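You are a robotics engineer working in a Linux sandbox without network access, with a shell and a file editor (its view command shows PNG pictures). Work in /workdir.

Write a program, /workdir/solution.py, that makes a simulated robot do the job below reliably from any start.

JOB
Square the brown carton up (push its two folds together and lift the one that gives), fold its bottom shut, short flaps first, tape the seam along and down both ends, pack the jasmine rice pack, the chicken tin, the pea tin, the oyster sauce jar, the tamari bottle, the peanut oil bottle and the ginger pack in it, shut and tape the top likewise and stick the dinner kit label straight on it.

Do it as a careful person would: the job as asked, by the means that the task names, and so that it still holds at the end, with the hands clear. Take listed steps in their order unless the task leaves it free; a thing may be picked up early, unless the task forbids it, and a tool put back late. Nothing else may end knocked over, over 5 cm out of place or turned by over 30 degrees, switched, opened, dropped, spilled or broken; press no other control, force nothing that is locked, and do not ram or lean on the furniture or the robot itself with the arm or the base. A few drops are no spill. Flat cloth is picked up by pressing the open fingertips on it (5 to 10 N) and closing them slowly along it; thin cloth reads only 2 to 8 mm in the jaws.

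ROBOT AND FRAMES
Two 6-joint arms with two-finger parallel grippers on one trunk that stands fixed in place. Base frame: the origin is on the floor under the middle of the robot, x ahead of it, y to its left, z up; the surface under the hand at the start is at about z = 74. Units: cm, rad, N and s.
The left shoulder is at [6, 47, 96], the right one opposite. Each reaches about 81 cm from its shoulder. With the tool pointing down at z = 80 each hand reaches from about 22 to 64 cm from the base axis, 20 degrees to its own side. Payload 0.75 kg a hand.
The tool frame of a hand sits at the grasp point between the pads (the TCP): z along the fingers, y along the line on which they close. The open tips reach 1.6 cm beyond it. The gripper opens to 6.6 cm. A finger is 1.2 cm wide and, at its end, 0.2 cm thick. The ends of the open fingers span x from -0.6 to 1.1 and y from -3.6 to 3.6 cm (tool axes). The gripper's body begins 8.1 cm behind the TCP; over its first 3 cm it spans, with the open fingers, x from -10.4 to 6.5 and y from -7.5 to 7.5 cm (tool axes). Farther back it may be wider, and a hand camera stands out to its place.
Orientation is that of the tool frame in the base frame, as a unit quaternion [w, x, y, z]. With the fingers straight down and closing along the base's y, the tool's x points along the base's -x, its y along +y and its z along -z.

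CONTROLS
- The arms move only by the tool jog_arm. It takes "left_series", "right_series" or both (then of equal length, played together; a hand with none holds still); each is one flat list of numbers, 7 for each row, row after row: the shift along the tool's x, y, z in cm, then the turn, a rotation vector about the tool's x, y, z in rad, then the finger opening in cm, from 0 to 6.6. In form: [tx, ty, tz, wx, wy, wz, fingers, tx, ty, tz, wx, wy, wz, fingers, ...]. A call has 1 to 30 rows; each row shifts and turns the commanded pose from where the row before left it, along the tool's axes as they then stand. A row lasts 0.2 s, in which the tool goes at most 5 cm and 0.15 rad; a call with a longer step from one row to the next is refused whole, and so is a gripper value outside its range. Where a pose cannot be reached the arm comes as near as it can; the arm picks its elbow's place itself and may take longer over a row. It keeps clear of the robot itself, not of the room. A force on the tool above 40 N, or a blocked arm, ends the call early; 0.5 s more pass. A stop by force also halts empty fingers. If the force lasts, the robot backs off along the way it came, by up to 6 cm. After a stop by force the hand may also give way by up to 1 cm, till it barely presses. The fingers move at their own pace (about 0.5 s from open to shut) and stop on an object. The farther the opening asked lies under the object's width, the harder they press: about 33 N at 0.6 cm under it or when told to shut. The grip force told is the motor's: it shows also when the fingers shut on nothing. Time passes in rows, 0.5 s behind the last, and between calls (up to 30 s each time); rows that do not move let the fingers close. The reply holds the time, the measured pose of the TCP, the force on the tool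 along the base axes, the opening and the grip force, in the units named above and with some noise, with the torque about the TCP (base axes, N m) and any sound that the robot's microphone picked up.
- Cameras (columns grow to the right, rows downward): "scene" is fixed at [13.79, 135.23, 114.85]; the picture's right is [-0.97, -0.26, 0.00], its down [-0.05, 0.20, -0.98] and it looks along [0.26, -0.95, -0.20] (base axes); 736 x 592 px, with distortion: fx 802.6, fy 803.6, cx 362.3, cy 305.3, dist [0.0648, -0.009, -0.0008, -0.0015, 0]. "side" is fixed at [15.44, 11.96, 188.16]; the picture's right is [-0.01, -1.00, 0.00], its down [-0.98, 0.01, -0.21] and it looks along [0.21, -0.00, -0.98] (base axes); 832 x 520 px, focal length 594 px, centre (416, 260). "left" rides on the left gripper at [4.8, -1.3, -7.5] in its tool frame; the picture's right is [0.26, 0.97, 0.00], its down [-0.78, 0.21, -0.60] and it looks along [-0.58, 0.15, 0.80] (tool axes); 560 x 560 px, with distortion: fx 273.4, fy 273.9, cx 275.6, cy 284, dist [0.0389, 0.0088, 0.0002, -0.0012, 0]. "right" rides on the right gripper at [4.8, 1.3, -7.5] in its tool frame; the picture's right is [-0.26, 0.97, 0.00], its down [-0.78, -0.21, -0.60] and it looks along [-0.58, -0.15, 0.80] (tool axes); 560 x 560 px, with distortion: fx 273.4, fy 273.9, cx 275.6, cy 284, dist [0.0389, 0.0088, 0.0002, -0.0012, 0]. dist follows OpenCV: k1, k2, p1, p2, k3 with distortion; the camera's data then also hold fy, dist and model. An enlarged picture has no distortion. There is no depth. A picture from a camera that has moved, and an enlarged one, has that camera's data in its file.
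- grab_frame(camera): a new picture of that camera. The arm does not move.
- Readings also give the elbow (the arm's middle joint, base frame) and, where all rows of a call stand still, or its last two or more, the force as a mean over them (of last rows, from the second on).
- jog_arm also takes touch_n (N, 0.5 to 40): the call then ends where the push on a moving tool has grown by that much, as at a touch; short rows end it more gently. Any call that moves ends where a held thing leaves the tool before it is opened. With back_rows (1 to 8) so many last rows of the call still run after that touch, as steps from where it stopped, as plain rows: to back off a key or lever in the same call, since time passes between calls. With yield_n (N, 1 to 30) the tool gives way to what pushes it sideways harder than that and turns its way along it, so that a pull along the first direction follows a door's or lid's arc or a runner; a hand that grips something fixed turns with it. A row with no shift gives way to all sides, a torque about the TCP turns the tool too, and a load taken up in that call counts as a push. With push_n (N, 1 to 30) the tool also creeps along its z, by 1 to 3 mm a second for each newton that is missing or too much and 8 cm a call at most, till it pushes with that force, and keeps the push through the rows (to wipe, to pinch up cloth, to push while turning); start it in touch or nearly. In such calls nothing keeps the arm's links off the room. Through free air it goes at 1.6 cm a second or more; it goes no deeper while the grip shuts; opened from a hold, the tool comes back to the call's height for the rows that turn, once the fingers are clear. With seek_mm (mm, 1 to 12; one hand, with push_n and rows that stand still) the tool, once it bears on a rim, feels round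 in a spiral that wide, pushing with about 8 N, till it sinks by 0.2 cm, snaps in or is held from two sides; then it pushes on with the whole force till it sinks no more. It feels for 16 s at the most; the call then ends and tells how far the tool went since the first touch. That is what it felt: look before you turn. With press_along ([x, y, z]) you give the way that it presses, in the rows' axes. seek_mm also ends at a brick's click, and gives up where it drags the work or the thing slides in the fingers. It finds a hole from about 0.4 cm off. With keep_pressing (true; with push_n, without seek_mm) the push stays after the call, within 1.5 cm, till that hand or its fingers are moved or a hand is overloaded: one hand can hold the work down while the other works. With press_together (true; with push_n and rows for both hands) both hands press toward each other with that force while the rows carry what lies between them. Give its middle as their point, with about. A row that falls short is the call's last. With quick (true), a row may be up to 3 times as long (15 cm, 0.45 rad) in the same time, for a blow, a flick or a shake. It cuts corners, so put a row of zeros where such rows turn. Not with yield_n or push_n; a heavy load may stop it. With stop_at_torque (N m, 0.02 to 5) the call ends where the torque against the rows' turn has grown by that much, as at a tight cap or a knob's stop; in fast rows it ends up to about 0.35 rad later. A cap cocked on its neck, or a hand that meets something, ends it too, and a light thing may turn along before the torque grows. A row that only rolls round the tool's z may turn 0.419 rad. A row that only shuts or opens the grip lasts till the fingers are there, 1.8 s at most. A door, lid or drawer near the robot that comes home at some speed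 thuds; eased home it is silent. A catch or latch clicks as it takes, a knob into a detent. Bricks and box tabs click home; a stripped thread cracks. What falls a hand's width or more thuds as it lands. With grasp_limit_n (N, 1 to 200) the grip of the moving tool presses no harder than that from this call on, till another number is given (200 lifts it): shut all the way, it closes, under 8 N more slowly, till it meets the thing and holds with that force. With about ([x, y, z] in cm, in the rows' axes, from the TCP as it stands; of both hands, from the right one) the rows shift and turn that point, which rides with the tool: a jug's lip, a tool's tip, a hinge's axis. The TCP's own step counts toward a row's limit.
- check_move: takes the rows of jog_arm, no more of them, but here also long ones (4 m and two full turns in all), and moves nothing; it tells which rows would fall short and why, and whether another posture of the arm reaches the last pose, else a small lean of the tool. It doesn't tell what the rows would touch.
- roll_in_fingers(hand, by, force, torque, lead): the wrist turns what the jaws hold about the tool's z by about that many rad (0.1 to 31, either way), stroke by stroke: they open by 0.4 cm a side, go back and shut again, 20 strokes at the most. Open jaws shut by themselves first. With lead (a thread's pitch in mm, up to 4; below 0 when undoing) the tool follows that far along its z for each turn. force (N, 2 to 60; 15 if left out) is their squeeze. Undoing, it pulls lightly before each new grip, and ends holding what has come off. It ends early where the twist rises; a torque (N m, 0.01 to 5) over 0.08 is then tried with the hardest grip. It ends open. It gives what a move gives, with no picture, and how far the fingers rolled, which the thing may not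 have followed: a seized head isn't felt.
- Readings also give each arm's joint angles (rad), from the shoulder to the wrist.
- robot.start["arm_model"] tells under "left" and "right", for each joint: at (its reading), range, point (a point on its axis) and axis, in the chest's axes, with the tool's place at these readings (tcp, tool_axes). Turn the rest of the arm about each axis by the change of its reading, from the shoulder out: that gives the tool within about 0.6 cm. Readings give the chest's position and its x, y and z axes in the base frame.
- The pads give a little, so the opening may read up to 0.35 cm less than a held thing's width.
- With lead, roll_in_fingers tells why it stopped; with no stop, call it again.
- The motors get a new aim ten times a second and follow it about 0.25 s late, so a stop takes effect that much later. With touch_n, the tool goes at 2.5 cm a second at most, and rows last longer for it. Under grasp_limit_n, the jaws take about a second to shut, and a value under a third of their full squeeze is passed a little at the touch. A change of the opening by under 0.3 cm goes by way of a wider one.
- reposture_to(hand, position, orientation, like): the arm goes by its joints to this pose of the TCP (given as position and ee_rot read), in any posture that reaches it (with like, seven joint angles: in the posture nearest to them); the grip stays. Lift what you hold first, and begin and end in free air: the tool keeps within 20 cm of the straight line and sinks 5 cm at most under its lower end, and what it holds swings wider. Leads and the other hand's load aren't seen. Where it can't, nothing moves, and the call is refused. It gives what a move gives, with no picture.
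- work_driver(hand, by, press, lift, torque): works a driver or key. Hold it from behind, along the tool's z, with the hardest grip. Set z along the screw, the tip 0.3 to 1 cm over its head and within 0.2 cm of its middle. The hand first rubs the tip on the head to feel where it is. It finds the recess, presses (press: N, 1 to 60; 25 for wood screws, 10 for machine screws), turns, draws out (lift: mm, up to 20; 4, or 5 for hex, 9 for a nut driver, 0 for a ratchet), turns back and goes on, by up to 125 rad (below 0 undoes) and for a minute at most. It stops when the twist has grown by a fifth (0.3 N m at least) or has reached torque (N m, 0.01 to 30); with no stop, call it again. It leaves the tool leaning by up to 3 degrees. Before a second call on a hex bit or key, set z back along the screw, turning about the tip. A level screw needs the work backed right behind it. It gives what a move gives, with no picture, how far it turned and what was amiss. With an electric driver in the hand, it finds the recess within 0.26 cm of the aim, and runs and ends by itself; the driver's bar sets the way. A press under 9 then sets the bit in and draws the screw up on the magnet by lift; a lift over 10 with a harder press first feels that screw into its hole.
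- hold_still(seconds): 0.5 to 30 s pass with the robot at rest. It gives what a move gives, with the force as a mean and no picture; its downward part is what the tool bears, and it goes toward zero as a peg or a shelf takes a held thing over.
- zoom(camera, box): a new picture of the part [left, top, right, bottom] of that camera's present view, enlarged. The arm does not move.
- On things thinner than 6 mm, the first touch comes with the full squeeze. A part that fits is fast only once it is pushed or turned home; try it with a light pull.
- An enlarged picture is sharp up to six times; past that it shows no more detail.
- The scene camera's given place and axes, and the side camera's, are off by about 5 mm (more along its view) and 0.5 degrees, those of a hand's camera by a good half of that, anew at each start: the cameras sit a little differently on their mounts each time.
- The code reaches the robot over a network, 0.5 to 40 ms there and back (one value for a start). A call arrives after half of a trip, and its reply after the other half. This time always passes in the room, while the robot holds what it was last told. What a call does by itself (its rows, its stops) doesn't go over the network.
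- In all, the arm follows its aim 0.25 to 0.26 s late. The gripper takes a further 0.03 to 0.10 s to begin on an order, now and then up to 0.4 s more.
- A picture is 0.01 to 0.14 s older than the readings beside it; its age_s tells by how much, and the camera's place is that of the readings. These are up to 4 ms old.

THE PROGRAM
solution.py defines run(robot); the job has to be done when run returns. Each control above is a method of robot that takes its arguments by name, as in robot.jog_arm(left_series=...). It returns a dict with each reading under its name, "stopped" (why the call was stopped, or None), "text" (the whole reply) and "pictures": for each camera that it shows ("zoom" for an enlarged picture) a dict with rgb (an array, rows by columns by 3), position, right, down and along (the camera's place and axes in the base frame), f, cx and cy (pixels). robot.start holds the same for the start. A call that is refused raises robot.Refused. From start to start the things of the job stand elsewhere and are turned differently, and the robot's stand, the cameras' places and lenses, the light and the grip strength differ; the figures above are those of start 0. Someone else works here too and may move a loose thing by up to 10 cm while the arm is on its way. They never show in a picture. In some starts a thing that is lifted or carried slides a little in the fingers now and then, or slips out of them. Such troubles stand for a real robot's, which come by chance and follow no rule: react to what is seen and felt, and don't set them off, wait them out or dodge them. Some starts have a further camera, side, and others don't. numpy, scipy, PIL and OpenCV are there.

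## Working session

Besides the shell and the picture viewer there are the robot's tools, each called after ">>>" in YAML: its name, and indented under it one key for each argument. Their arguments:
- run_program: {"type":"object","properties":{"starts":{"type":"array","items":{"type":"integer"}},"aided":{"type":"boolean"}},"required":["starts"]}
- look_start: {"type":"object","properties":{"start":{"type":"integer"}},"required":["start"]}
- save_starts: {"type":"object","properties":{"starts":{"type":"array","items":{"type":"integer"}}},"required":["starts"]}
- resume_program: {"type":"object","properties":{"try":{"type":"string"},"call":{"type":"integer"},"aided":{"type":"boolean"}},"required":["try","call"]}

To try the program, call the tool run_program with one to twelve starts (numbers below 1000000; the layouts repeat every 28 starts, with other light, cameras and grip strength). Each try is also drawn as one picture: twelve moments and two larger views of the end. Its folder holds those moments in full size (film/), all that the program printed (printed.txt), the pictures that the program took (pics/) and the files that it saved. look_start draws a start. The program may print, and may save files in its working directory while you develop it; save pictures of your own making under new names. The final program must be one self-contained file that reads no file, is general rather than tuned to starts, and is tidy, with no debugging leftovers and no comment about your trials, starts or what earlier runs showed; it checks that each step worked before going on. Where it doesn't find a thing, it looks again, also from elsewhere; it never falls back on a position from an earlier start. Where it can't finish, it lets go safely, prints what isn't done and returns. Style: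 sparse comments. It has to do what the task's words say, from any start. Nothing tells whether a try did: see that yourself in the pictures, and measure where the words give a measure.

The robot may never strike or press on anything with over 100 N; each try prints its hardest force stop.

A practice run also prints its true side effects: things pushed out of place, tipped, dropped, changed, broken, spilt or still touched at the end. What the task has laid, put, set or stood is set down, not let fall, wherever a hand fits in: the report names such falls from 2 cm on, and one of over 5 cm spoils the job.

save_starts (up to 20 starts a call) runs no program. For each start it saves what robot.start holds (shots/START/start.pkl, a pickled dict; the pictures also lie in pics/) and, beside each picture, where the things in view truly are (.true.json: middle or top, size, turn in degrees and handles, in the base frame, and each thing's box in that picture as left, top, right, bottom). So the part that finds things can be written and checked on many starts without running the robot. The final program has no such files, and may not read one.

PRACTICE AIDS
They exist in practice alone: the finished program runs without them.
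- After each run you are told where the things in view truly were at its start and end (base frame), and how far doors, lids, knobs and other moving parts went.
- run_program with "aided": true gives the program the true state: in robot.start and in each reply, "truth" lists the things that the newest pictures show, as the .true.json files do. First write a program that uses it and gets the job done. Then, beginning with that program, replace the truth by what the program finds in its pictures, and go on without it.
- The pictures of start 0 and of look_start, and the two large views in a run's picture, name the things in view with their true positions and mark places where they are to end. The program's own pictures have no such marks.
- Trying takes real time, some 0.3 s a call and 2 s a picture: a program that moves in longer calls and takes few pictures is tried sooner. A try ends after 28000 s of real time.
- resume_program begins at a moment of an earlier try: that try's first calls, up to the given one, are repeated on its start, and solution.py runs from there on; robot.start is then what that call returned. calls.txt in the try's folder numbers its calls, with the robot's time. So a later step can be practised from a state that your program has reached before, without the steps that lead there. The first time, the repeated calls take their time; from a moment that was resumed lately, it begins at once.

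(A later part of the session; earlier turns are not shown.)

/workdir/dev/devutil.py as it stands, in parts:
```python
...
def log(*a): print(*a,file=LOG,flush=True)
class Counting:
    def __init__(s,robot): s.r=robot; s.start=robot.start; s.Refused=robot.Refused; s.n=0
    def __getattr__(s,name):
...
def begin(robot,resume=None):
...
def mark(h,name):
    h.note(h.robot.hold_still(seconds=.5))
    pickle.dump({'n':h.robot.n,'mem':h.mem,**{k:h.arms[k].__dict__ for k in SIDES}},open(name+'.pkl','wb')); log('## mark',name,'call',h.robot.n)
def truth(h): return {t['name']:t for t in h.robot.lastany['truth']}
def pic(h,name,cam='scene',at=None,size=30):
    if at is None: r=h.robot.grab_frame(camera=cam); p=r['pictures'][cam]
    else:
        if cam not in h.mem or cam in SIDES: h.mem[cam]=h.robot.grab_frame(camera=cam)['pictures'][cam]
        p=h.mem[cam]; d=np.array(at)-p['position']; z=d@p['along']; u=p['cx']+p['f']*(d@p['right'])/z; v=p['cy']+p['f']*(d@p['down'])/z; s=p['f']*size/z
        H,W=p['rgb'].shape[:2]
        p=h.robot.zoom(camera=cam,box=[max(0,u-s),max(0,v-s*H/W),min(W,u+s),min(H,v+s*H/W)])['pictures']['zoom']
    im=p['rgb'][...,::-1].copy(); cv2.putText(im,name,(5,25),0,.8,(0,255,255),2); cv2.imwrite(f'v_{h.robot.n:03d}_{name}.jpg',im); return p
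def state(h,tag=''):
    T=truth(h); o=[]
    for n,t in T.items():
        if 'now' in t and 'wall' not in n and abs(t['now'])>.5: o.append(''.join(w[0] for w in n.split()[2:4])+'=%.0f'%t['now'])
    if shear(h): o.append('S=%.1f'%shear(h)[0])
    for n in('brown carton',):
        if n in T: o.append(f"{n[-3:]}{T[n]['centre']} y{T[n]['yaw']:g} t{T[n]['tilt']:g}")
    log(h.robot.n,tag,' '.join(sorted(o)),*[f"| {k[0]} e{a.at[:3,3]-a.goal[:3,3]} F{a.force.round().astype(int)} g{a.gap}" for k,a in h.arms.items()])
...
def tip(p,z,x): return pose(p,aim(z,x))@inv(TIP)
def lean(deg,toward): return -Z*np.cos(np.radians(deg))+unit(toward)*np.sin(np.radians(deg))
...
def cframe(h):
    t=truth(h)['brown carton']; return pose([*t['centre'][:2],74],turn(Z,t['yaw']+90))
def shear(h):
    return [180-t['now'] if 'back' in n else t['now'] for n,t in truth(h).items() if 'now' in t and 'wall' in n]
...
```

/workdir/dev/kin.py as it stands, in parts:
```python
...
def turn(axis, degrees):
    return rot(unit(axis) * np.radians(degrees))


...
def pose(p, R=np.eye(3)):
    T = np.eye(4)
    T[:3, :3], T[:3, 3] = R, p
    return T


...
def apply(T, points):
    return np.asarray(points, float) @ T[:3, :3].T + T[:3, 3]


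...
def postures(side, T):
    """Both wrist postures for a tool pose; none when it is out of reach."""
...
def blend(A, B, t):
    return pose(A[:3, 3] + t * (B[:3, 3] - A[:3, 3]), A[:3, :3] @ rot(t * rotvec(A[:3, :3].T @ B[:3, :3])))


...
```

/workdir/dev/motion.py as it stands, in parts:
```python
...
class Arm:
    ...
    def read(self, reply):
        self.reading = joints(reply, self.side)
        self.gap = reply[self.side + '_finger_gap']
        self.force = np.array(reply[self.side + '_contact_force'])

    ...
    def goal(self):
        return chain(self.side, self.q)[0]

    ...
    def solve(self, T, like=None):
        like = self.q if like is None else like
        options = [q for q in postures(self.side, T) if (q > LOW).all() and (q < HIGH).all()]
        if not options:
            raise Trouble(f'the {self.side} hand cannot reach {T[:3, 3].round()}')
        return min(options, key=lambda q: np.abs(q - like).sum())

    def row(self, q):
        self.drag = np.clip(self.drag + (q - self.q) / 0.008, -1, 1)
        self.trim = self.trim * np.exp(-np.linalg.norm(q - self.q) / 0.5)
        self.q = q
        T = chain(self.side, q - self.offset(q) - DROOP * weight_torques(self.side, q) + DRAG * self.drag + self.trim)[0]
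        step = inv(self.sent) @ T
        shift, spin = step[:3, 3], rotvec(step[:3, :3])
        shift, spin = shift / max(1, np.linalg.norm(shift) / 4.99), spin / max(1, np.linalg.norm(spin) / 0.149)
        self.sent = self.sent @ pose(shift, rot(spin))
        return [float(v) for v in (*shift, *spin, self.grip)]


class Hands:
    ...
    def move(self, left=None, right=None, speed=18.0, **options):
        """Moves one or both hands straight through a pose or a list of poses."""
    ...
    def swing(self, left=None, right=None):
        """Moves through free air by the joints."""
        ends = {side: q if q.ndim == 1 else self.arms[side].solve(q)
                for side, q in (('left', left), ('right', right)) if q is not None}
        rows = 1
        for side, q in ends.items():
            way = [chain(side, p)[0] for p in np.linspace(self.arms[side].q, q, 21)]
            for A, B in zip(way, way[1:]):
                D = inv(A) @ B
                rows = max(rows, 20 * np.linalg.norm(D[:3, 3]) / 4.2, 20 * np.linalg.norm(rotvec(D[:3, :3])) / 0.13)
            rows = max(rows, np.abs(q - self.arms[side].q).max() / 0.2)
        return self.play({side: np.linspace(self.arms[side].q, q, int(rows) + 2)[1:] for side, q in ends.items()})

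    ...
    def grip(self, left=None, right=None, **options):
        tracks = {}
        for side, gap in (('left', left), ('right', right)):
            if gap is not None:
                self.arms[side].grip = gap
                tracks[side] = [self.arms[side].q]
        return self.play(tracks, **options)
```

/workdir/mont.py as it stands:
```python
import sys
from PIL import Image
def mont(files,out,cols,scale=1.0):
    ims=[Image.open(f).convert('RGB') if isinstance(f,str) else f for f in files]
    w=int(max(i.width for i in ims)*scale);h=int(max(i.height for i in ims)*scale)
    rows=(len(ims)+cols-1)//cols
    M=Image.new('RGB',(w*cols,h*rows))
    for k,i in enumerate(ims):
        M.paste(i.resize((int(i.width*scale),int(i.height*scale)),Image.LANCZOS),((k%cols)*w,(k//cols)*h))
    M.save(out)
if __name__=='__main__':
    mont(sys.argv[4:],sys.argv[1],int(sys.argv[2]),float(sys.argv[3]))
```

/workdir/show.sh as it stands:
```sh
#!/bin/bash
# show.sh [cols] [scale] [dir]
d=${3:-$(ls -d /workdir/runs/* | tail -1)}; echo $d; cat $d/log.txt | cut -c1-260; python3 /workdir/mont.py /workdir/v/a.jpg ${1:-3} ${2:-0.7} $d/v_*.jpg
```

```bash
cd /workdir
cat > solution.py <<'E'
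import sys; sys.path.insert(0,'/workdir/dev')
from devutil import *
def run(robot):
    h=begin(robot,'023_start26/sq'); h.left.grip=h.right.grip=4; h.grip(4,4)
    F=cframe(h); th=shear(h)[0]; c,s=np.cos(np.radians(th)),np.sin(np.radians(th))
    h.move(pose([0,3,25])@h.left.goal,pose([-10,-15,10])@h.right.goal)
    h.swing(left=pose([30,35,105],aim(lean(30,[1,-1,0]),Z)))
    WT=tip([-11,-16,.16],turn(Z,40)@X,-Y)
    W=F@pose([0,11-16*c,.32+16*s])
    log(postures('right',W@WT))
    h.swing(right=pose([0,0,6])@W@WT@pose([0,0,-6])); h.move(right=[W@WT@pose([0,0,-6]),W@WT],speed=8); state(h); h.grip(right=0); state(h); mark(h,'grip')
    def P(roll,t,yD): return F@pose([0,yD,.35+16*max(0,np.sin(np.radians(t+roll)))],turn(X,-roll))@WT
    y0=11-16*c
    h.move(right=[P(r,th,y0+r/90*10) for r in range(10,91,10)],speed=8); state(h); pic(h,'r90','scene',[45,3,88],25)
    h.move(right=P(90,90,10),speed=8); state(h)
    h.move(right=[P(r,180-r,10) for r in range(80,29,-10)],speed=8); state(h); pic(h,'r30','scene',[45,3,88],25); mark(h,'over')
    h.move(right=[P(r,180-r,10) for r in range(40,91,10)],speed=8); state(h)
    h.move(right=[P(r,90,10) for r in range(80,-1,-10)],speed=8); state(h); pic(h,'r0','scene',[45,3,88],25); mark(h,'back')
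    W0=F@pose([0,10,16.35]); cen=vec(0,-11,-8); c0=apply(W0,cen)
    def S(t):
        a=np.radians(90*t); R=turn(Z,-90*t)@turn(Y,90*t); p=c0+(vec(42,-5,0)-c0)*t; p[2]=74.1+13.55*np.sin(a)+8.3*np.cos(a)
        return pose(p,R)@pose(-cen)@WT
    for ts in ((.1,.2,.3),(.4,.5,.6),(.7,.8,.9,1)):
        h.move(right=[S(t) for t in ts],speed=8); state(h); pic(h,'t','scene',[45,3,88],25)
    mark(h,'stood'); h.grip(right=4); h.move(right=h.right.goal@pose([0,0,-6])); state(h); pic(h,'end','side',[42,-5,90],25); mark(h,'free')
E
```

```text
(no output)
```

>>> resume_program:
  try: "023_start26"
  call: 51
  aided: true

```text
start 26: the program ran to its end; ended at 79 s after 6 calls; force stops 0; side effects: none; picture: runs/024_start26/film.png
truly, at the start (base frame, cm): brown carton middle [44.7, 8.0, 74.2], turned -90.0 degrees; jasmine rice pack middle [31.3, 38.6, 78.4], turned 162.0 degrees; brown carton inside top [39.7, 8.0, 82.3], turned -90.0 degrees; chicken tin middle [53.1, 30.5, 77.0], turned 168.0 degrees; pea tin middle [63.1, 13.4, 77.7], turned 106.0 degrees; oyster sauce jar middle [35.6, 47.8, 77.3], turned -118.0 degrees; tamari bottle middle [61.1, 44.0, 78.5], turned 158.0 degrees; peanut oil bottle middle [52.9, 22.9, 78.0], turned 94.0 degrees; ginger pack middle [38.9, 40.2, 77.0], turned 29.0 degrees; dinner kit label middle [66.7, -31.0, 81.5], turned -90.0 degrees; brown carton back bottom flap middle [35.1, -8.0, 75.1], turned to 0.0 degrees (shut 90.0, open 0.0); brown carton front bottom flap middle [35.1, 8.0, 74.2], turned to 0.0 degrees (shut 90.0, open 0.0); brown carton left bottom flap middle [35.5, 11.0, 74.8], turned to 0.0 degrees (shut 90.0, open 0.0); brown carton back wall middle [44.7, -8.0, 75.1], turned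 to 178.0 degrees (shut 90.0, open 0.0); brown carton left wall middle [44.7, 11.0, 74.8], turned to 2.0 degrees (shut 90.0, open 0.0); brown carton back top flap middle [54.3, -8.0, 75.1], turned to 0.0 degrees (shut 90.0, open 0.0)
truly, at the end (base frame, cm): brown carton middle [45.1, 7.4, 74.2], turned -91.0 degrees; jasmine rice pack middle [31.3, 38.6, 78.4], turned 162.0 degrees; brown carton inside top [40.2, 7.5, 82.3], turned -91.0 degrees; chicken tin middle [53.1, 30.5, 77.0], turned 168.0 degrees; pea tin middle [63.1, 13.4, 77.7], turned 106.0 degrees; oyster sauce jar middle [35.6, 47.8, 77.3], turned -118.0 degrees; tamari bottle middle [61.1, 44.0, 78.5], turned 158.0 degrees; peanut oil bottle middle [52.9, 22.9, 78.0], turned 94.0 degrees; ginger pack middle [38.9, 40.2, 77.0], turned 29.0 degrees; dinner kit label middle [66.7, -31.0, 81.5], turned -90.0 degrees; brown carton right bottom flap middle [35.5, -8.9, 80.1], turned to -0.0 degrees (shut 90.0, open 0.0); brown carton back bottom flap middle [35.2, -3.2, 86.3], turned to 0.1 degrees (shut 90.0, open 0.0); brown carton right wall middle [44.7, -9.2, 80.1], turned to 47.4 degrees (shut 90.0, open 0.0); brown carton back wall middle [44.9, -3.4, 86.3], turned to 132.6 degrees (shut 90.0, open 0.0); brown carton front bottom flap middle [35.5, 7.6, 74.2], turned to 0.0 degrees (shut 90.0, open 0.0); brown carton right top flap middle [54.0, -9.4, 80.1], turned to -0.0 degrees (shut 90.0, open 0.0)
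truly, parts that move: brown carton back bottom flap turns from 90 (shut) to 0 (open) degrees: 0 at the start, 0 to 0.1 on the way, 0.1 at the end; brown carton front bottom flap turns from 90 (shut) to 0 (open) degrees: 0 at the start, 0 to 0 on the way, 0 at the end; brown carton left bottom flap turns from 90 (shut) to 0 (open) degrees: 0 at the start, 0 to 0 on the way, -0 at the end; brown carton back wall turns from 90 (shut) to 0 (open) degrees: 178 at the start, 69.6 to 178 on the way, 132.6 at the end; brown carton left wall turns from 90 (shut) to 0 (open) degrees: 2 at the start, 2 to 110.4 on the way, 47.4 at the end; brown carton back top flap turns from 90 (shut) to 0 (open) degrees: 0 at the start, 0 to 0 on the way, 0 at the end; brown carton right wall turns from 90 (shut) to 0 (open) degrees: 92.3 at the start, 47.4 to 110.4 on the way, 47.4 at the end; brown carton left top flap turns from 90 (shut) to 0 (open) degrees: 0 at the start, 0 to 0 on the way, -0 at the end
```

```bash
cd /workdir; ./show.sh 4 0.55
```

```text
/workdir/runs/024_start26
[array([ 1.2,  0.7,  2.3, -2.7,  1.4,  1.5]), array([ 1.2,  0.7,  2.3,  0.5, -1.4, -1.6])]
   -- call 57 {'right hand out of reach, approached as far as the arm can': "row 4 (row 4: the arm would meet the robot's body; short by 1.0 cm and 0.0 rad)"}Traceback (most recent call last):
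  File "/workdir/mont.py", line 12, in <module>
    mont(sys.argv[4:],sys.argv[1],int(sys.argv[2]),float(sys.argv[3]))
    ~~~~^^^^^^^^^^^^^^^^^^^^^^^^^^^^^^^^^^^^^^^^^^^^^^^^^^^^^^^^^^^^^^
  File "/workdir/mont.py", line 4, in mont
    ims=[Image.open(f).convert('RGB') if isinstance(f,str) else f for f in files]
         ~~~~~~~~~~^^^
    fp = builtins.open(filename, "rb")
FileNotFoundError: [Errno 2] No such file or directory: '/workdir/runs/024_start26/v_*.jpg'
```

View /workdir/v/a.jpg

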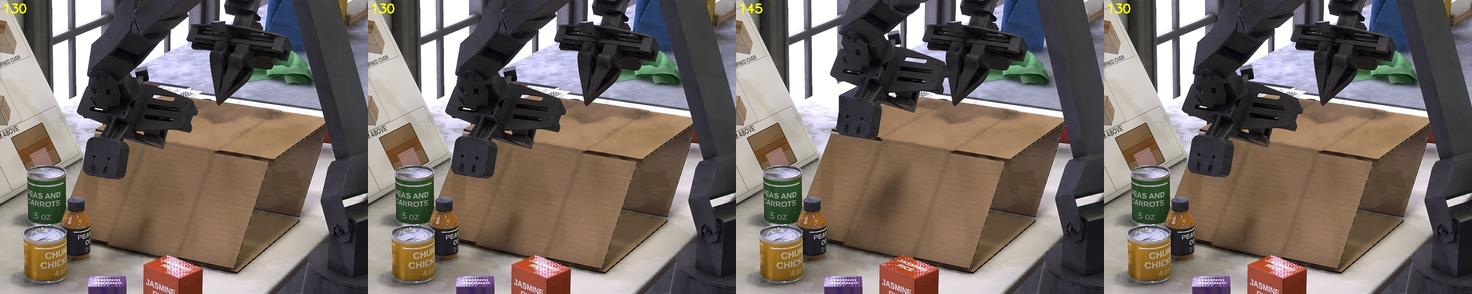

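```bash
cd /workdir; sed -i 's|python3 /workdir/mont.py|rm -f /workdir/v/a.jpg; ls $d/v_*.jpg >/dev/null 2>\&1 \&\& python3 /workdir/mont.py|' show.sh
cat > solution.py <<'E'
import sys; sys.path.insert(0,'/workdir/dev')
from devutil import *
def run(robot):
    h=begin(robot,'017_start26/up'); F=cframe(h)
    G=lambda s,t=45,x=-11,y=11.16,z=8.3:F@tip([x,s*y,z],lean(t,X),-X)
    back=pose([0,0,-6]); h.left.grip=0
    h.move([pose([0,3,6])@h.left.goal,pose([-3,5,16])@h.left.goal]); state(h); h.left.grip=5
    h.swing(pose([-4,5,10])@G(1)@back); h.move([G(1)@back,G(1)],speed=10); h.grip(left=0); state(h)
    h.move(right=pose([0,-6,3])@h.right.goal); state(h); h.right.grip=5
    h.swing(right=pose([-4,-8,12])@G(-1)@back); h.move(right=[G(-1)@back,G(-1)],speed=10); h.grip(right=0); state(h); pic(h,'both','scene',[42,8,88],25); mark(h,'both')
    def O(f):
        c,s=np.cos(np.radians(f)),np.sin(np.radians(f)); return G(1,y=11*c+.16,z=8.8+22*s),G(-1,y=11*c+.16,z=8.8)
    for fs in((15,30,45,60),(45,30,15,0)):
        W=[O(f) for f in fs]; h.move([w[0] for w in W],[w[1] for w in W],speed=10); state(h); pic(h,'over','scene',[42,8,88],25)
    mark(h,'over')
    h.grip(0,0,grasp_limit_n=4); state(h)
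    for a in(30,60,90,100):
        c,s=np.cos(np.radians(a)),np.sin(np.radians(a)); z=8.3*c+24.55*s if a<=90 else 27.5
        h.move(*[G(k,max(0,45-a/2),-11+a/10,z=z) for k in(1,-1)],speed=10); state(h,a); pic(h,'tip','scene',[42,8,88],25)
    mark(h,'hang')
E
```

```text
(no output)
```

>>> resume_program:
  try: "017_start26"
  call: 20
  aided: true

```text
start 26: the program crashed; ended at 24 s after 0 calls; force stops 0; side effects: kit carton right is still touched; kit carton back is still touched; kit carton left is still touched; picture: runs/025_start26/film.png
truly, at the start (base frame, cm): brown carton middle [44.7, 8.0, 74.2], turned -90.0 degrees; jasmine rice pack middle [31.3, 38.6, 78.4], turned 162.0 degrees; brown carton inside top [39.7, 8.0, 82.3], turned -90.0 degrees; chicken tin middle [53.1, 30.5, 77.0], turned 168.0 degrees; pea tin middle [63.1, 13.4, 77.7], turned 106.0 degrees; oyster sauce jar middle [35.6, 47.8, 77.3], turned -118.0 degrees; tamari bottle middle [61.1, 44.0, 78.5], turned 158.0 degrees; peanut oil bottle middle [52.9, 22.9, 78.0], turned 94.0 degrees; ginger pack middle [38.9, 40.2, 77.0], turned 29.0 degrees; dinner kit label middle [66.7, -31.0, 81.5], turned -90.0 degrees; brown carton back bottom flap middle [35.1, -8.0, 75.1], turned to 0.0 degrees (shut 90.0, open 0.0); brown carton front bottom flap middle [35.1, 8.0, 74.2], turned to 0.0 degrees (shut 90.0, open 0.0); brown carton left bottom flap middle [35.5, 11.0, 74.8], turned to 0.0 degrees (shut 90.0, open 0.0); brown carton back wall middle [44.7, -8.0, 75.1], turned to 178.0 degrees (shut 90.0, open 0.0); brown carton left wall middle [44.7, 11.0, 74.8], turned to 2.0 degrees (shut 90.0, open 0.0); brown carton back top flap middle [54.3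, -8.0, 75.1], turned to 0.0 degrees (shut 90.0, open 0.0)
truly, at the end (base frame, cm): brown carton middle [44.5, 7.7, 74.6], turned -90.0 degrees; jasmine rice pack middle [31.3, 38.6, 78.4], turned 162.0 degrees; chicken tin middle [53.1, 30.5, 77.0], turned 168.0 degrees; pea tin middle [63.1, 13.4, 77.7], turned 106.0 degrees; oyster sauce jar middle [35.6, 47.8, 77.3], turned -118.0 degrees; tamari bottle middle [61.1, 44.0, 78.5], turned 158.0 degrees; peanut oil bottle middle [52.9, 22.9, 78.0], turned 94.0 degrees; ginger pack middle [38.9, 40.2, 77.0], turned 29.0 degrees; dinner kit label middle [66.7, -31.0, 81.5], turned -90.0 degrees; brown carton left wall middle [44.5, 19.1, 82.9], turned to 92.3 degrees (shut 90.0, open 0.0); brown carton right wall middle [44.4, -3.3, 82.7], turned to 92.3 degrees (shut 90.0, open 0.0); brown carton left top flap middle [53.8, 19.0, 82.9], turned to 0.0 degrees (shut 90.0, open 0.0); brown carton left bottom flap middle [35.3, 19.1, 82.9], turned to 0.0 degrees (shut 90.0, open 0.0); brown carton back wall middle [44.5, 8.1, 91.0], turned to 87.7 degrees (shut 90.0, open 0.0); brown carton right top flap middle [53.7, -3.3, 82.6], turned to -0.0 degrees (shut 90.0, open 0.0); brown carton right bottom flap middle [35.2, -3.2, 82.7], turned to -0.0 degrees (shut 90.0, open 0.0)
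truly, parts that move: brown carton back bottom flap turns from 90 (shut) to 0 (open) degrees: 0 at the start, 0 to 0 on the way, 0 at the end; brown carton front bottom flap turns from 90 (shut) to 0 (open) degrees: 0 at the start, 0 to 0 on the way, 0 at the end; brown carton left bottom flap turns from 90 (shut) to 0 (open) degrees: 0 at the start, 0 to 0 on the way, 0 at the end; brown carton back wall turns from 90 (shut) to 0 (open) degrees: 178 at the start, 87.7 to 178 on the way, 87.7 at the end; brown carton left wall turns from 90 (shut) to 0 (open) degrees: 2 at the start, 2 to 92.3 on the way, 92.3 at the end; brown carton back top flap turns from 90 (shut) to 0 (open) degrees: 0 at the start, 0 to 0 on the way, 0 at the end; brown carton right wall turns from 90 (shut) to 0 (open) degrees: 92.3 at the start, 92.3 to 92.3 on the way, 92.3 at the end; brown carton left top flap turns from 90 (shut) to 0 (open) degrees: 0 at the start, 0 to 0 on the way, 0 at the end
Traceback (most recent call last):
  File "solution.py", line 4, in run
    h=begin(robot,'017_start26/up'); F=cframe(h)
                                       ~~~~~~^^^
  File "/workdir/dev/devutil.py", line 59, in cframe
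    t=truth(h)['brown carton']; return pose([*t['centre'][:2],74],turn(Z,t['yaw']+90))
      ~~~~~^^^
  File "/workdir/dev/devutil.py", line 34, in truth
    def truth(h): return {t['name']:t for t in h.robot.lastany['truth']}
                                               ~~~~~~~~~~~~~~~^^^^^^^^^
TypeError: 'function' object is not subscriptable
```

```bash
cd /workdir; ./show.sh 4 0.55
```

```text
/workdir/runs/025_start26
```

View /workdir/v/a.jpg

```text
The path /workdir/v/a.jpg does not exist. Please provide a valid path.
```

```bash
cd /workdir; sed -i 's/s.Refused=robot.Refused; s.n=0/s.Refused=robot.Refused; s.n=0; s.lastany=robot.start/' dev/devutil.py
```

```text
(no output)
```

>>> resume_program:
  try: "017_start26"
  call: 20
  aided: true

```text
start 26: the program crashed; ended at 53 s after 20 calls; force stops 0; side effects: none; picture: runs/026_start26/film.png
truly, at the start (base frame, cm): brown carton middle [44.7, 8.0, 74.2], turned -90.0 degrees; jasmine rice pack middle [31.3, 38.6, 78.4], turned 162.0 degrees; brown carton inside top [39.7, 8.0, 82.3], turned -90.0 degrees; chicken tin middle [53.1, 30.5, 77.0], turned 168.0 degrees; pea tin middle [63.1, 13.4, 77.7], turned 106.0 degrees; oyster sauce jar middle [35.6, 47.8, 77.3], turned -118.0 degrees; tamari bottle middle [61.1, 44.0, 78.5], turned 158.0 degrees; peanut oil bottle middle [52.9, 22.9, 78.0], turned 94.0 degrees; ginger pack middle [38.9, 40.2, 77.0], turned 29.0 degrees; dinner kit label middle [66.7, -31.0, 81.5], turned -90.0 degrees; brown carton back bottom flap middle [35.1, -8.0, 75.1], turned to 0.0 degrees (shut 90.0, open 0.0); brown carton front bottom flap middle [35.1, 8.0, 74.2], turned to 0.0 degrees (shut 90.0, open 0.0); brown carton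 left bottom flap middle [35.5, 11.0, 74.8], turned to 0.0 degrees (shut 90.0, open 0.0); brown carton back wall middle [44.7, -8.0, 75.1], turned to 178.0 degrees (shut 90.0, open 0.0); brown carton left wall middle [44.7, 11.0, 74.8], turned to 2.0 degrees (shut 90.0, open 0.0); brown carton back top flap middle [54.3, -8.0, 75.1], turned to 0.0 degrees (shut 90.0, open 0.0)
truly, at the end (base frame, cm): brown carton middle [38.2, 17.8, 74.2], turned -60.0 degrees; jasmine rice pack middle [31.3, 38.6, 78.4], turned 162.0 degrees; brown carton inside top [33.9, 15.3, 82.3], turned -60.0 degrees; chicken tin middle [53.1, 30.5, 77.0], turned 168.0 degrees; pea tin middle [63.1, 13.4, 77.7], turned 106.0 degrees; oyster sauce jar middle [35.6, 47.8, 77.3], turned -118.0 degrees; tamari bottle middle [61.1, 44.0, 78.5], turned 158.0 degrees; peanut oil bottle middle [53.0, 23.0, 78.0], turned 93.0 degrees; ginger pack middle [38.9, 40.2, 77.0], turned 29.0 degrees; dinner kit label middle [66.7, -31.0, 81.5], turned -90.0 degrees; brown carton back bottom flap middle [37.1, 0.6, 81.7], turned to 0.5 degrees (shut 90.0, open 0.0); brown carton back wall middle [45.4, 5.5, 81.7], turned to 153.4 degrees (shut 90.0, open 0.0); brown carton left wall middle [36.2, 21.2, 78.1], turned to 26.6 degrees (shut 90.0, open 0.0); brown carton right bottom flap middle [39.4, -2.6, 77.8], turned to 0.0 degrees (shut 90.0, open 0.0); brown carton left top flap middle [44.1, 25.9, 78.2], turned to -0.6 degrees (shut 90.0, open 0.0); brown carton back top flap middle [53.7, 10.3, 81.7], turned to 0.1 degrees (shut 90.0, open 0.0)
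truly, parts that move: brown carton back bottom flap turns from 90 (shut) to 0 (open) degrees: 0 at the start, 0 to 0.5 on the way, 0.5 at the end; brown carton front bottom flap turns from 90 (shut) to 0 (open) degrees: 0 at the start, 0 to 0.8 on the way, 0.8 at the end; brown carton left bottom flap turns from 90 (shut) to 0 (open) degrees: 0 at the start, 0 to 0.5 on the way, 0.5 at the end; brown carton back wall turns from 90 (shut) to 0 (open) degrees: 178 at the start, 87.7 to 178 on the way, 153.4 at the end; brown carton left wall turns from 90 (shut) to 0 (open) degrees: 2 at the start, 2 to 92.3 on the way, 26.6 at the end; brown carton back top flap turns from 90 (shut) to 0 (open) degrees: 0 at the start, 0 to 0.1 on the way, 0.1 at the end; brown carton right wall turns from 90 (shut) to 0 (open) degrees: 92.3 at the start, 28.4 to 92.3 on the way, 28.4 at the end; brown carton left top flap turns from 90 (shut) to 0 (open) degrees: 0 at the start, -0.6 to 0.2 on the way, -0.6 at the end
Traceback (most recent call last):
  File "solution.py", line 19, in run
    h.move(*[G(k,max(0,45-a/2),-11+a/10,z=z) for k in(1,-1)],speed=10); state(h,a); pic(h,'tip','scene',[42,8,88],25)
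    ~~~~~~^^^^^^^^^^^^^^^^^^^^^^^^^^^^^^^^^^^^^^^^^^^^^^^^^^^^^^^^^^^^
  File "/workdir/dev/motion.py", line 110, in move
    q = self.arms[side].solve(blend(way[k], way[k + 1], s - k), q)
  File "/workdir/dev/motion.py", line 53, in solve
    raise Trouble(f'the {self.side} hand cannot reach {T[:3, 3].round()}')
motion.Trouble: the right hand cannot reach [ 43.  -3. 100.]
```

```bash
cd /workdir; ./show.sh 4 0.55
```

```text
/workdir/runs/026_start26
21  S=92.3 ton[42.5, 15.1, 83.8] y-86 t36 | l e[ 0.2  0.3 -0.2] F[ 7 -2 -3] g0.0 | r e[ 0.1 -0.1  0.1] F[-8 -8 -1] g0.02
24  S=35.5 fb=1 lt=-1 ton[37.4, 16.7, 74.2] y-61 t0 | l e[-0.1 -0.2 -0.2] F[-2  4  3] g0.01 | r e[0. 0. 0.] F[-5 -4  0] g0.02
25  S=35.5 fb=1 ft=1 lt=-1 ton[37.4, 16.7, 74.2] y-61 t0 | l e[-0.1 -0.2 -0.2] F[-2  3  2] g0.01 | r e[ 0.   0.1 -0.6] F[10  8  0] g0.02
28  S=28.4 fb=1 lt=-1 ton[38.2, 17.8, 74.2] y-60 t0 | l e[-0.1 -0.4 -0.3] F[-1  2  2] g0.01 | r e[ 0.   0.3 -0.1] F[-3 -8  2] g0.01
## mark both call 30
31  S=28.4 fb=1 ton[38.2, 17.8, 74.2] y-60 t0 | l e[-0.1 -0.  -0.2] F[-2  8 -3] g0.01 | r e[-0.2 -0.1  0. ] F[ -3 -13   2] g0.01
33  S=26.6 fb=1 lt=-1 ton[38.2, 17.8, 74.2] y-60 t0 | l e[-0.2  0.1 -0.4] F[ 0 -3  3] g0.01 | r e[-0.1 -0.1 -0.7] F[ 3 12 -4] g0.01
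## mark over call 35
36  S=26.6 fb=1 lt=-1 ton[38.2, 17.8, 74.2] y-60 t0 | l e[-0.3  0.  -0.6] F[-1 -2  3] g0.01 | r e[-0.1 -0.1 -0.7] F[ 2 10 -3] g0.01
37 30 S=26.6 lt=-1 ton[38.2, 17.8, 74.2] y-60 t0 | l e[ 0.   0.  -0.3] F[-1  1 -5] g0.01 | r e[-0.1 -0.2 -0.6] F[ 0  0 -6] g0.01
39 60 S=26.6 lt=-1 ton[38.2, 17.8, 74.2] y-60 t0 | l e[ 0.   0.1 -0.4] F[-7  6 -2] g0.01 | r e[-0.  -0.1 -0. ] F[ -9 -14  -6] g0.01
```

View /workdir/v/a.jpg

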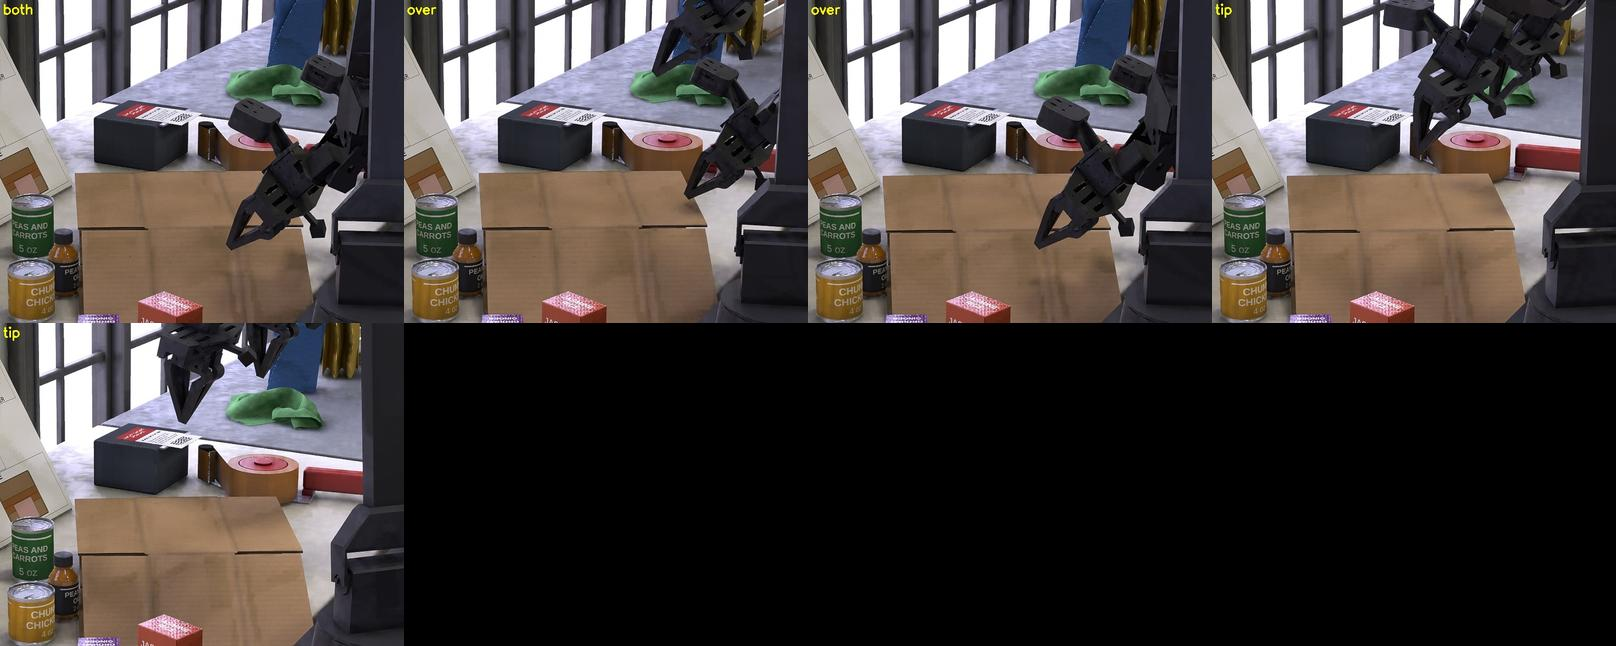

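```bash
cd /workdir; python3 - <<'E'
s=open('solution.py').read()
s=s.replace("h.move([pose([0,3,6])@h.left.goal,pose([-3,5,16])@h.left.goal]); state(h)","pic(h,'tip','left',apply(h.left.at,[.8,0,1.6]),2); h.move(pose([0,3,0])@h.left.goal,speed=4); state(h); h.move(pose([-3,2,16])@h.left.goal); state(h)")
s=s.replace("h.grip(left=0); state(h)\n","h.grip(left=0); state(h)\n    if h.left.gap<.05: return\n")
s=s.replace("max(0,45-a/2),-11+a/10","max(20,45-a/3),-11+a/12")
open('solution.py','w').write(s)
E
```

```text
(no output)
```

>>> resume_program:
  try: "017_start26"
  call: 20
  aided: true

```text
start 26: the program ran to its end; ended at 34 s after 7 calls; force stops 0; side effects: none; picture: runs/027_start26/film.png
truly, at the start (base frame, cm): brown carton middle [44.7, 8.0, 74.2], turned -90.0 degrees; jasmine rice pack middle [31.3, 38.6, 78.4], turned 162.0 degrees; brown carton inside top [39.7, 8.0, 82.3], turned -90.0 degrees; chicken tin middle [53.1, 30.5, 77.0], turned 168.0 degrees; pea tin middle [63.1, 13.4, 77.7], turned 106.0 degrees; oyster sauce jar middle [35.6, 47.8, 77.3], turned -118.0 degrees; tamari bottle middle [61.1, 44.0, 78.5], turned 158.0 degrees; peanut oil bottle middle [52.9, 22.9, 78.0], turned 94.0 degrees; ginger pack middle [38.9, 40.2, 77.0], turned 29.0 degrees; dinner kit label middle [66.7, -31.0, 81.5], turned -90.0 degrees; brown carton back bottom flap middle [35.1, -8.0, 75.1], turned to 0.0 degrees (shut 90.0, open 0.0); brown carton front bottom flap middle [35.1, 8.0, 74.2], turned to 0.0 degrees (shut 90.0, open 0.0); brown carton left bottom flap middle [35.5, 11.0, 74.8], turned to 0.0 degrees (shut 90.0, open 0.0); brown carton back wall middle [44.7, -8.0, 75.1], turned to 178.0 degrees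 (shut 90.0, open 0.0); brown carton left wall middle [44.7, 11.0, 74.8], turned to 2.0 degrees (shut 90.0, open 0.0); brown carton back top flap middle [54.3, -8.0, 75.1], turned to 0.0 degrees (shut 90.0, open 0.0)
truly, at the end (base frame, cm): brown carton middle [43.6, 11.8, 74.2], turned -96.0 degrees; jasmine rice pack middle [31.3, 38.6, 78.4], turned 162.0 degrees; brown carton inside top [38.6, 12.3, 82.3], turned -96.0 degrees; chicken tin middle [53.1, 30.5, 77.0], turned 168.0 degrees; pea tin middle [63.1, 13.4, 77.7], turned 106.0 degrees; oyster sauce jar middle [35.6, 47.8, 77.3], turned -118.0 degrees; tamari bottle middle [61.1, 44.0, 78.5], turned 158.0 degrees; peanut oil bottle middle [53.1, 23.9, 78.0], turned 94.0 degrees; ginger pack middle [38.9, 40.2, 77.0], turned 29.0 degrees; dinner kit label middle [66.7, -31.0, 81.5], turned -90.0 degrees; brown carton left bottom flap middle [34.8, 17.3, 79.1], turned to 0.0 degrees (shut 90.0, open 0.0); brown carton back wall middle [42.2, -1.3, 83.7], turned to 145.2 degrees (shut 90.0, open 0.0); brown carton front bottom flap middle [34.0, 12.8, 74.2], turned to 0.4 degrees (shut 90.0, open 0.0); brown carton back top flap middle [51.8, -2.3, 83.7], turned to 0.0 degrees (shut 90.0, open 0.0); brown carton left wall middle [44.0, 16.3, 79.1], turned to 34.8 degrees (shut 90.0, open 0.0); brown carton right wall middle [41.7, -5.8, 78.8], turned to 34.8 degrees (shut 90.0, open 0.0)
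truly, parts that move: brown carton back bottom flap turns from 90 (shut) to 0 (open) degrees: 0 at the start, 0 to 0 on the way, 0 at the end; brown carton front bottom flap turns from 90 (shut) to 0 (open) degrees: 0 at the start, 0 to 0.4 on the way, 0.4 at the end; brown carton left bottom flap turns from 90 (shut) to 0 (open) degrees: 0 at the start, 0 to 0 on the way, 0 at the end; brown carton back wall turns from 90 (shut) to 0 (open) degrees: 178 at the start, 87.7 to 178 on the way, 145.2 at the end; brown carton left wall turns from 90 (shut) to 0 (open) degrees: 2 at the start, 2 to 92.3 on the way, 34.8 at the end; brown carton back top flap turns from 90 (shut) to 0 (open) degrees: 0 at the start, 0 to 0 on the way, 0 at the end; brown carton right wall turns from 90 (shut) to 0 (open) degrees: 92.3 at the start, 34.8 to 92.3 on the way, 34.8 at the end; brown carton left top flap turns from 90 (shut) to 0 (open) degrees: 0 at the start, 0 to 0.1 on the way, 0.1 at the end
```

```bash
cd /workdir; ./show.sh 4 0.55
```

```text
/workdir/runs/027_start26
23  S=81.7 ton[44.2, 10.2, 74.4] y-92 t1 | l e[-0.2 -0.1  0. ] F[ 5 -5 -2] g0.0 | r e[ 0.  -0.1  0.2] F[-10 -10  -2] g0.02
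24  S=34.8 ton[43.6, 11.8, 74.2] y-96 t0 | l e[-0.2  0.4 -0.6] F[ 2 -3 -3] g0.0 | r e[-0.   0.   0.1] F[-9 -8 -1] g0.02
27  S=34.8 ton[43.6, 11.8, 74.2] y-96 t0 | l e[-0.1 -0.2 -0.2] F[-3  5  2] g0.01 | r e[-0.   0.1  0.1] F[-5 -4 -1] g0.02
```

View /workdir/v/a.jpg

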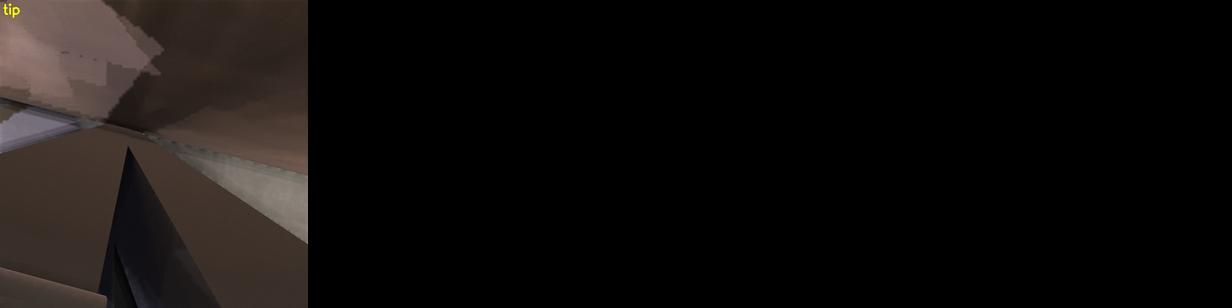

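```bash
cd /workdir
cat > solution.py <<'E'
import sys; sys.path.insert(0,'/workdir/dev')
from devutil import *
def run(robot):
    h=begin(robot,'017_start26/free'); F=cframe(h); th=shear(h)[0]
    h.move(pose([0,3,0])@h.left.goal,speed=4); h.left.grip=h.right.grip=4.5; h.move(pose([-3,5,25])@h.left.goal,pose([-8,0,8])@h.right.goal); state(h)
    # left wall frame: origin at A, x along tube, y toward D, z inward
    W=F@pose([0,11,.32],turn(X,180-th))
    WT=tip([-11,11,-.16],turn(Z,-50)@X,-Y); back=pose([0,0,-6])
    h.swing(right=pose([0,0,5])@W@WT@back); h.move(right=[W@WT@back,W@WT],speed=8); h.grip(right=0); state(h); pic(h,'grip','scene',[42,3,88],25); mark(h,'grip')
    E=pose([52,4,87.7],np.column_stack([-Z,-Y,-X])); c,s=np.cos(np.radians(th)),np.sin(np.radians(th))
    corners=np.array([[x,y+22*c*k,22*s*k] for x in(-13.55,13.55) for y in(0,16) for k in(0,1)]); cen=corners.mean(0)
    def S(t):
        T=blend(W@pose(cen),E@pose(cen),t)@pose(-cen); return pose([0,0,74.3+2*np.sin(np.pi*t)-apply(T,corners)[:,2].min()])@T@WT
    for ts in ((.1,.2,.3),(.4,.5,.6),(.7,.8,.9,1)):
        h.move(right=[S(t) for t in ts],speed=8); state(h); pic(h,'t','scene',[45,3,88],25)
    mark(h,'stood'); log(truth(h).get('brown carton right bottom flap'))
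    def L(a,dy=0): return tip([52-22*np.sin(np.radians(a))-.16,4+dy-5-22*np.cos(np.radians(a)),98.6],lean(25,-Y),-Y)
    h.swing(pose([0,0,10])@L(th)); h.move(L(th),speed=8); h.grip(left=0); state(h); pic(h,'both','side',[45,-5,95],25); mark(h,'both')
E
```

```text
(no output)
```

>>> resume_program:
  try: "017_start26"
  call: 24
  aided: true

```text
start 26: the program ran to its end; ended at 43 s after 10 calls; force stops 0; side effects: kit carton left bottom is still touched; kit carton back bottom is still touched; picture: runs/028_start26/film.png
truly, at the start (base frame, cm): brown carton middle [44.7, 8.0, 74.2], turned -90.0 degrees; jasmine rice pack middle [31.3, 38.6, 78.4], turned 162.0 degrees; brown carton inside top [39.7, 8.0, 82.3], turned -90.0 degrees; chicken tin middle [53.1, 30.5, 77.0], turned 168.0 degrees; pea tin middle [63.1, 13.4, 77.7], turned 106.0 degrees; oyster sauce jar middle [35.6, 47.8, 77.3], turned -118.0 degrees; tamari bottle middle [61.1, 44.0, 78.5], turned 158.0 degrees; peanut oil bottle middle [52.9, 22.9, 78.0], turned 94.0 degrees; ginger pack middle [38.9, 40.2, 77.0], turned 29.0 degrees; dinner kit label middle [66.7, -31.0, 81.5], turned -90.0 degrees; brown carton back bottom flap middle [35.1, -8.0, 75.1], turned to 0.0 degrees (shut 90.0, open 0.0); brown carton front bottom flap middle [35.1, 8.0, 74.2], turned to 0.0 degrees (shut 90.0, open 0.0); brown carton left bottom flap middle [35.5, 11.0, 74.8], turned to 0.0 degrees (shut 90.0, open 0.0); brown carton back wall middle [44.7, -8.0, 75.1], turned to 178.0 degrees (shut 90.0, open 0.0); brown carton left wall middle [44.7, 11.0, 74.8], turned to 2.0 degrees (shut 90.0, open 0.0); brown carton back top flap middle [54.3, -8.0, 75.1], turned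 to 0.0 degrees (shut 90.0, open 0.0)
truly, at the end (base frame, cm): brown carton middle [43.1, 1.9, 83.3], turned -107.0 degrees; jasmine rice pack middle [31.3, 38.6, 78.4], turned 162.0 degrees; brown carton inside top [43.6, 0.5, 92.8], turned -107.0 degrees; chicken tin middle [53.1, 30.5, 77.0], turned 168.0 degrees; pea tin middle [63.1, 13.4, 77.7], turned 106.0 degrees; oyster sauce jar middle [35.6, 47.8, 77.3], turned -118.0 degrees; tamari bottle middle [61.1, 44.0, 78.5], turned 158.0 degrees; peanut oil bottle middle [52.9, 22.9, 78.0], turned 94.0 degrees; ginger pack middle [38.9, 40.2, 77.0], turned 29.0 degrees; dinner kit label middle [66.7, -31.0, 81.5], turned -90.0 degrees; brown carton left bottom flap middle [40.0, 6.5, 93.5], turned to 1.3 degrees (shut 90.0, open 0.0); brown carton front bottom flap middle [35.5, 3.5, 89.0], turned to 0.0 degrees (shut 90.0, open 0.0); brown carton left wall middle [47.4, 5.1, 88.2], turned to 38.2 degrees (shut 90.0, open 0.0); brown carton back bottom flap middle [37.6, -11.3, 95.9], turned to -4.6 degrees (shut 90.0, open 0.0); brown carton back wall middle [45.0, -12.8, 90.0], turned to 141.8 degrees (shut 90.0, open 0.0); brown carton right bottom flap middle [33.5, -14.4, 90.6], turned to -0.0 degrees (shut 90.0, open 0.0)
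truly, parts that move: brown carton back bottom flap turns from 90 (shut) to 0 (open) degrees: 0 at the start, -4.6 to 0 on the way, -4.6 at the end; brown carton front bottom flap turns from 90 (shut) to 0 (open) degrees: 0 at the start, 0 to 0 on the way, 0 at the end; brown carton left bottom flap turns from 90 (shut) to 0 (open) degrees: 0 at the start, 0 to 1.8 on the way, 1.3 at the end; brown carton back wall turns from 90 (shut) to 0 (open) degrees: 178 at the start, 87.7 to 178 on the way, 141.8 at the end; brown carton left wall turns from 90 (shut) to 0 (open) degrees: 2 at the start, 2 to 92.3 on the way, 38.2 at the end; brown carton back top flap turns from 90 (shut) to 0 (open) degrees: 0 at the start, 0 to 0 on the way, 0 at the end; brown carton right wall turns from 90 (shut) to 0 (open) degrees: 92.3 at the start, 33.9 to 92.3 on the way, 33.9 at the end; brown carton left top flap turns from 90 (shut) to 0 (open) degrees: 0 at the start, 0 to 0 on the way, 0 at the end
```

```bash
cd /workdir; ./show.sh 3 0.65
```

```text
/workdir/runs/028_start26
26  S=33.9 ton[44.4, 7.6, 74.2] y-90 t0 | l e[-0.  -0.  -0.4] F[-1  0 -6] g4.43 | r e[ 0.1 -0.  -0.5] F[10  4  2] g4.5
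29  S=35.3 bb=-3 lb=2 ton[44.4, 7.7, 74.2] y-91 t1 | l e[ 0. -0. -0.] F[ 4 -1 -3] g4.43 | r e[-0.1  0.1 -0.2] F[-3 -7  4] g0.23
## mark grip call 31
32  S=38.4 bb=-5 lb=2 ton[43.8, 4.0, 81.8] y-102 t28 | l e[0.1 0.  0.1] F[ 4 -2 -3] g4.43 | r e[-0.  -0.  -0.9] F[ 1 -1 -5] g0.23
   -- call 34 {'right hand out of reach, approached as far as the arm can': 'row 3 (row 3: joint 4 at its end (1 is at the shoulder); short by 0.8 cm and 0.052 rad)'}
```

View /workdir/v/a.jpg

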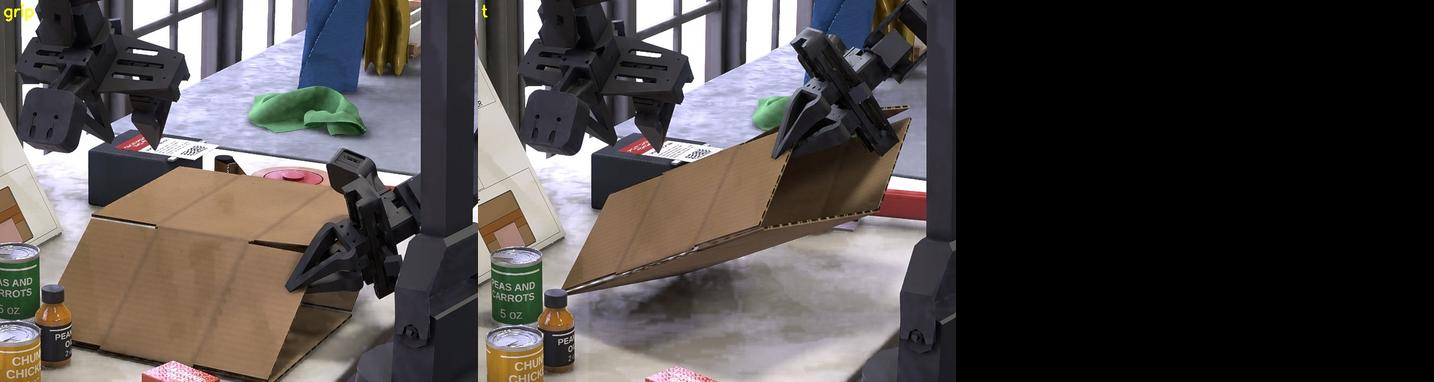

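```bash
cd /workdir; python3 - <<'E'
s=open('dev/motion.py').read()
s=s.replace('''    def row(self, q):''','''    def relaxed(self, T):
        """The posture for a pose that leaves the wrist the most room to turn."""
        return self.solve(T, np.zeros(6))

    def row(self, q):''')
s=s.replace("else self.arms[side].solve(q)","else self.arms[side].relaxed(q)")
open('dev/motion.py','w').write(s)
E
cat > solution.py <<'E'
import sys; sys.path.insert(0,'/workdir/dev')
from devutil import *
def run(robot):
    h=begin(robot,'017_start26/free'); F=cframe(h); th=shear(h)[0]
    h.move(pose([0,3,0])@h.left.goal,speed=4); h.left.grip=h.right.grip=4.5; h.move(pose([-3,5,25])@h.left.goal,pose([-8,0,8])@h.right.goal)
    W=F@pose([0,11,.32],turn(X,180-th))
    WT=tip([-11.3,10,-.16],turn(Z,-45)@X,-Y); back=pose([0,0,-6])
    h.swing(right=pose([0,0,5])@W@WT@back); h.move(right=[W@WT@back,W@WT],speed=8); h.grip(right=0); state(h); mark(h,'grip')
    E=pose([52,4,87.7],np.column_stack([-Z,-Y,-X]))
    h.move(right=pose([0,0,14])@W@WT); log(h.right.q,h.right.relaxed(E@WT))
    h.swing(right=pose([-2,0,6])@E@WT); state(h); h.move(right=E@WT,speed=6); state(h); pic(h,'t','scene',[45,3,88],25)
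    mark(h,'stood'); log(truth(h).get('brown carton right bottom flap')); th=shear(h)[0]
    def L(a): return tip([52-22*np.sin(np.radians(a))-.16,4-9-22*np.cos(np.radians(a)),98.6],lean(30,-Y),Y)
    h.swing(pose([0,4,7])@L(th)); h.move(L(th),speed=8); h.grip(left=0); state(h); pic(h,'both','side',[45,-5,95],25); mark(h,'both')
    now=[th]
    def go(a):
        A=np.linspace(now[0],a,int(abs(a-now[0])/8)+2)[1:]; now[0]=a; S=lambda a:pose([-3*np.clip((a-38)/50,0,1),-10*(a-38)/130,0])
        h.move([S(a)@L(a) for a in A],[S(a)@E@WT for a in A],speed=12); state(h,a)
    for a,b in((130,65),(150,75),(168,88)):
        go(a); pic(h,str(a),'side',[45,0,95],25); go(b); h.grip(left=6.6); state(h,'rest'); mark(h,f'r{a}'); h.grip(left=0)
E
```

```text
(no output)
```

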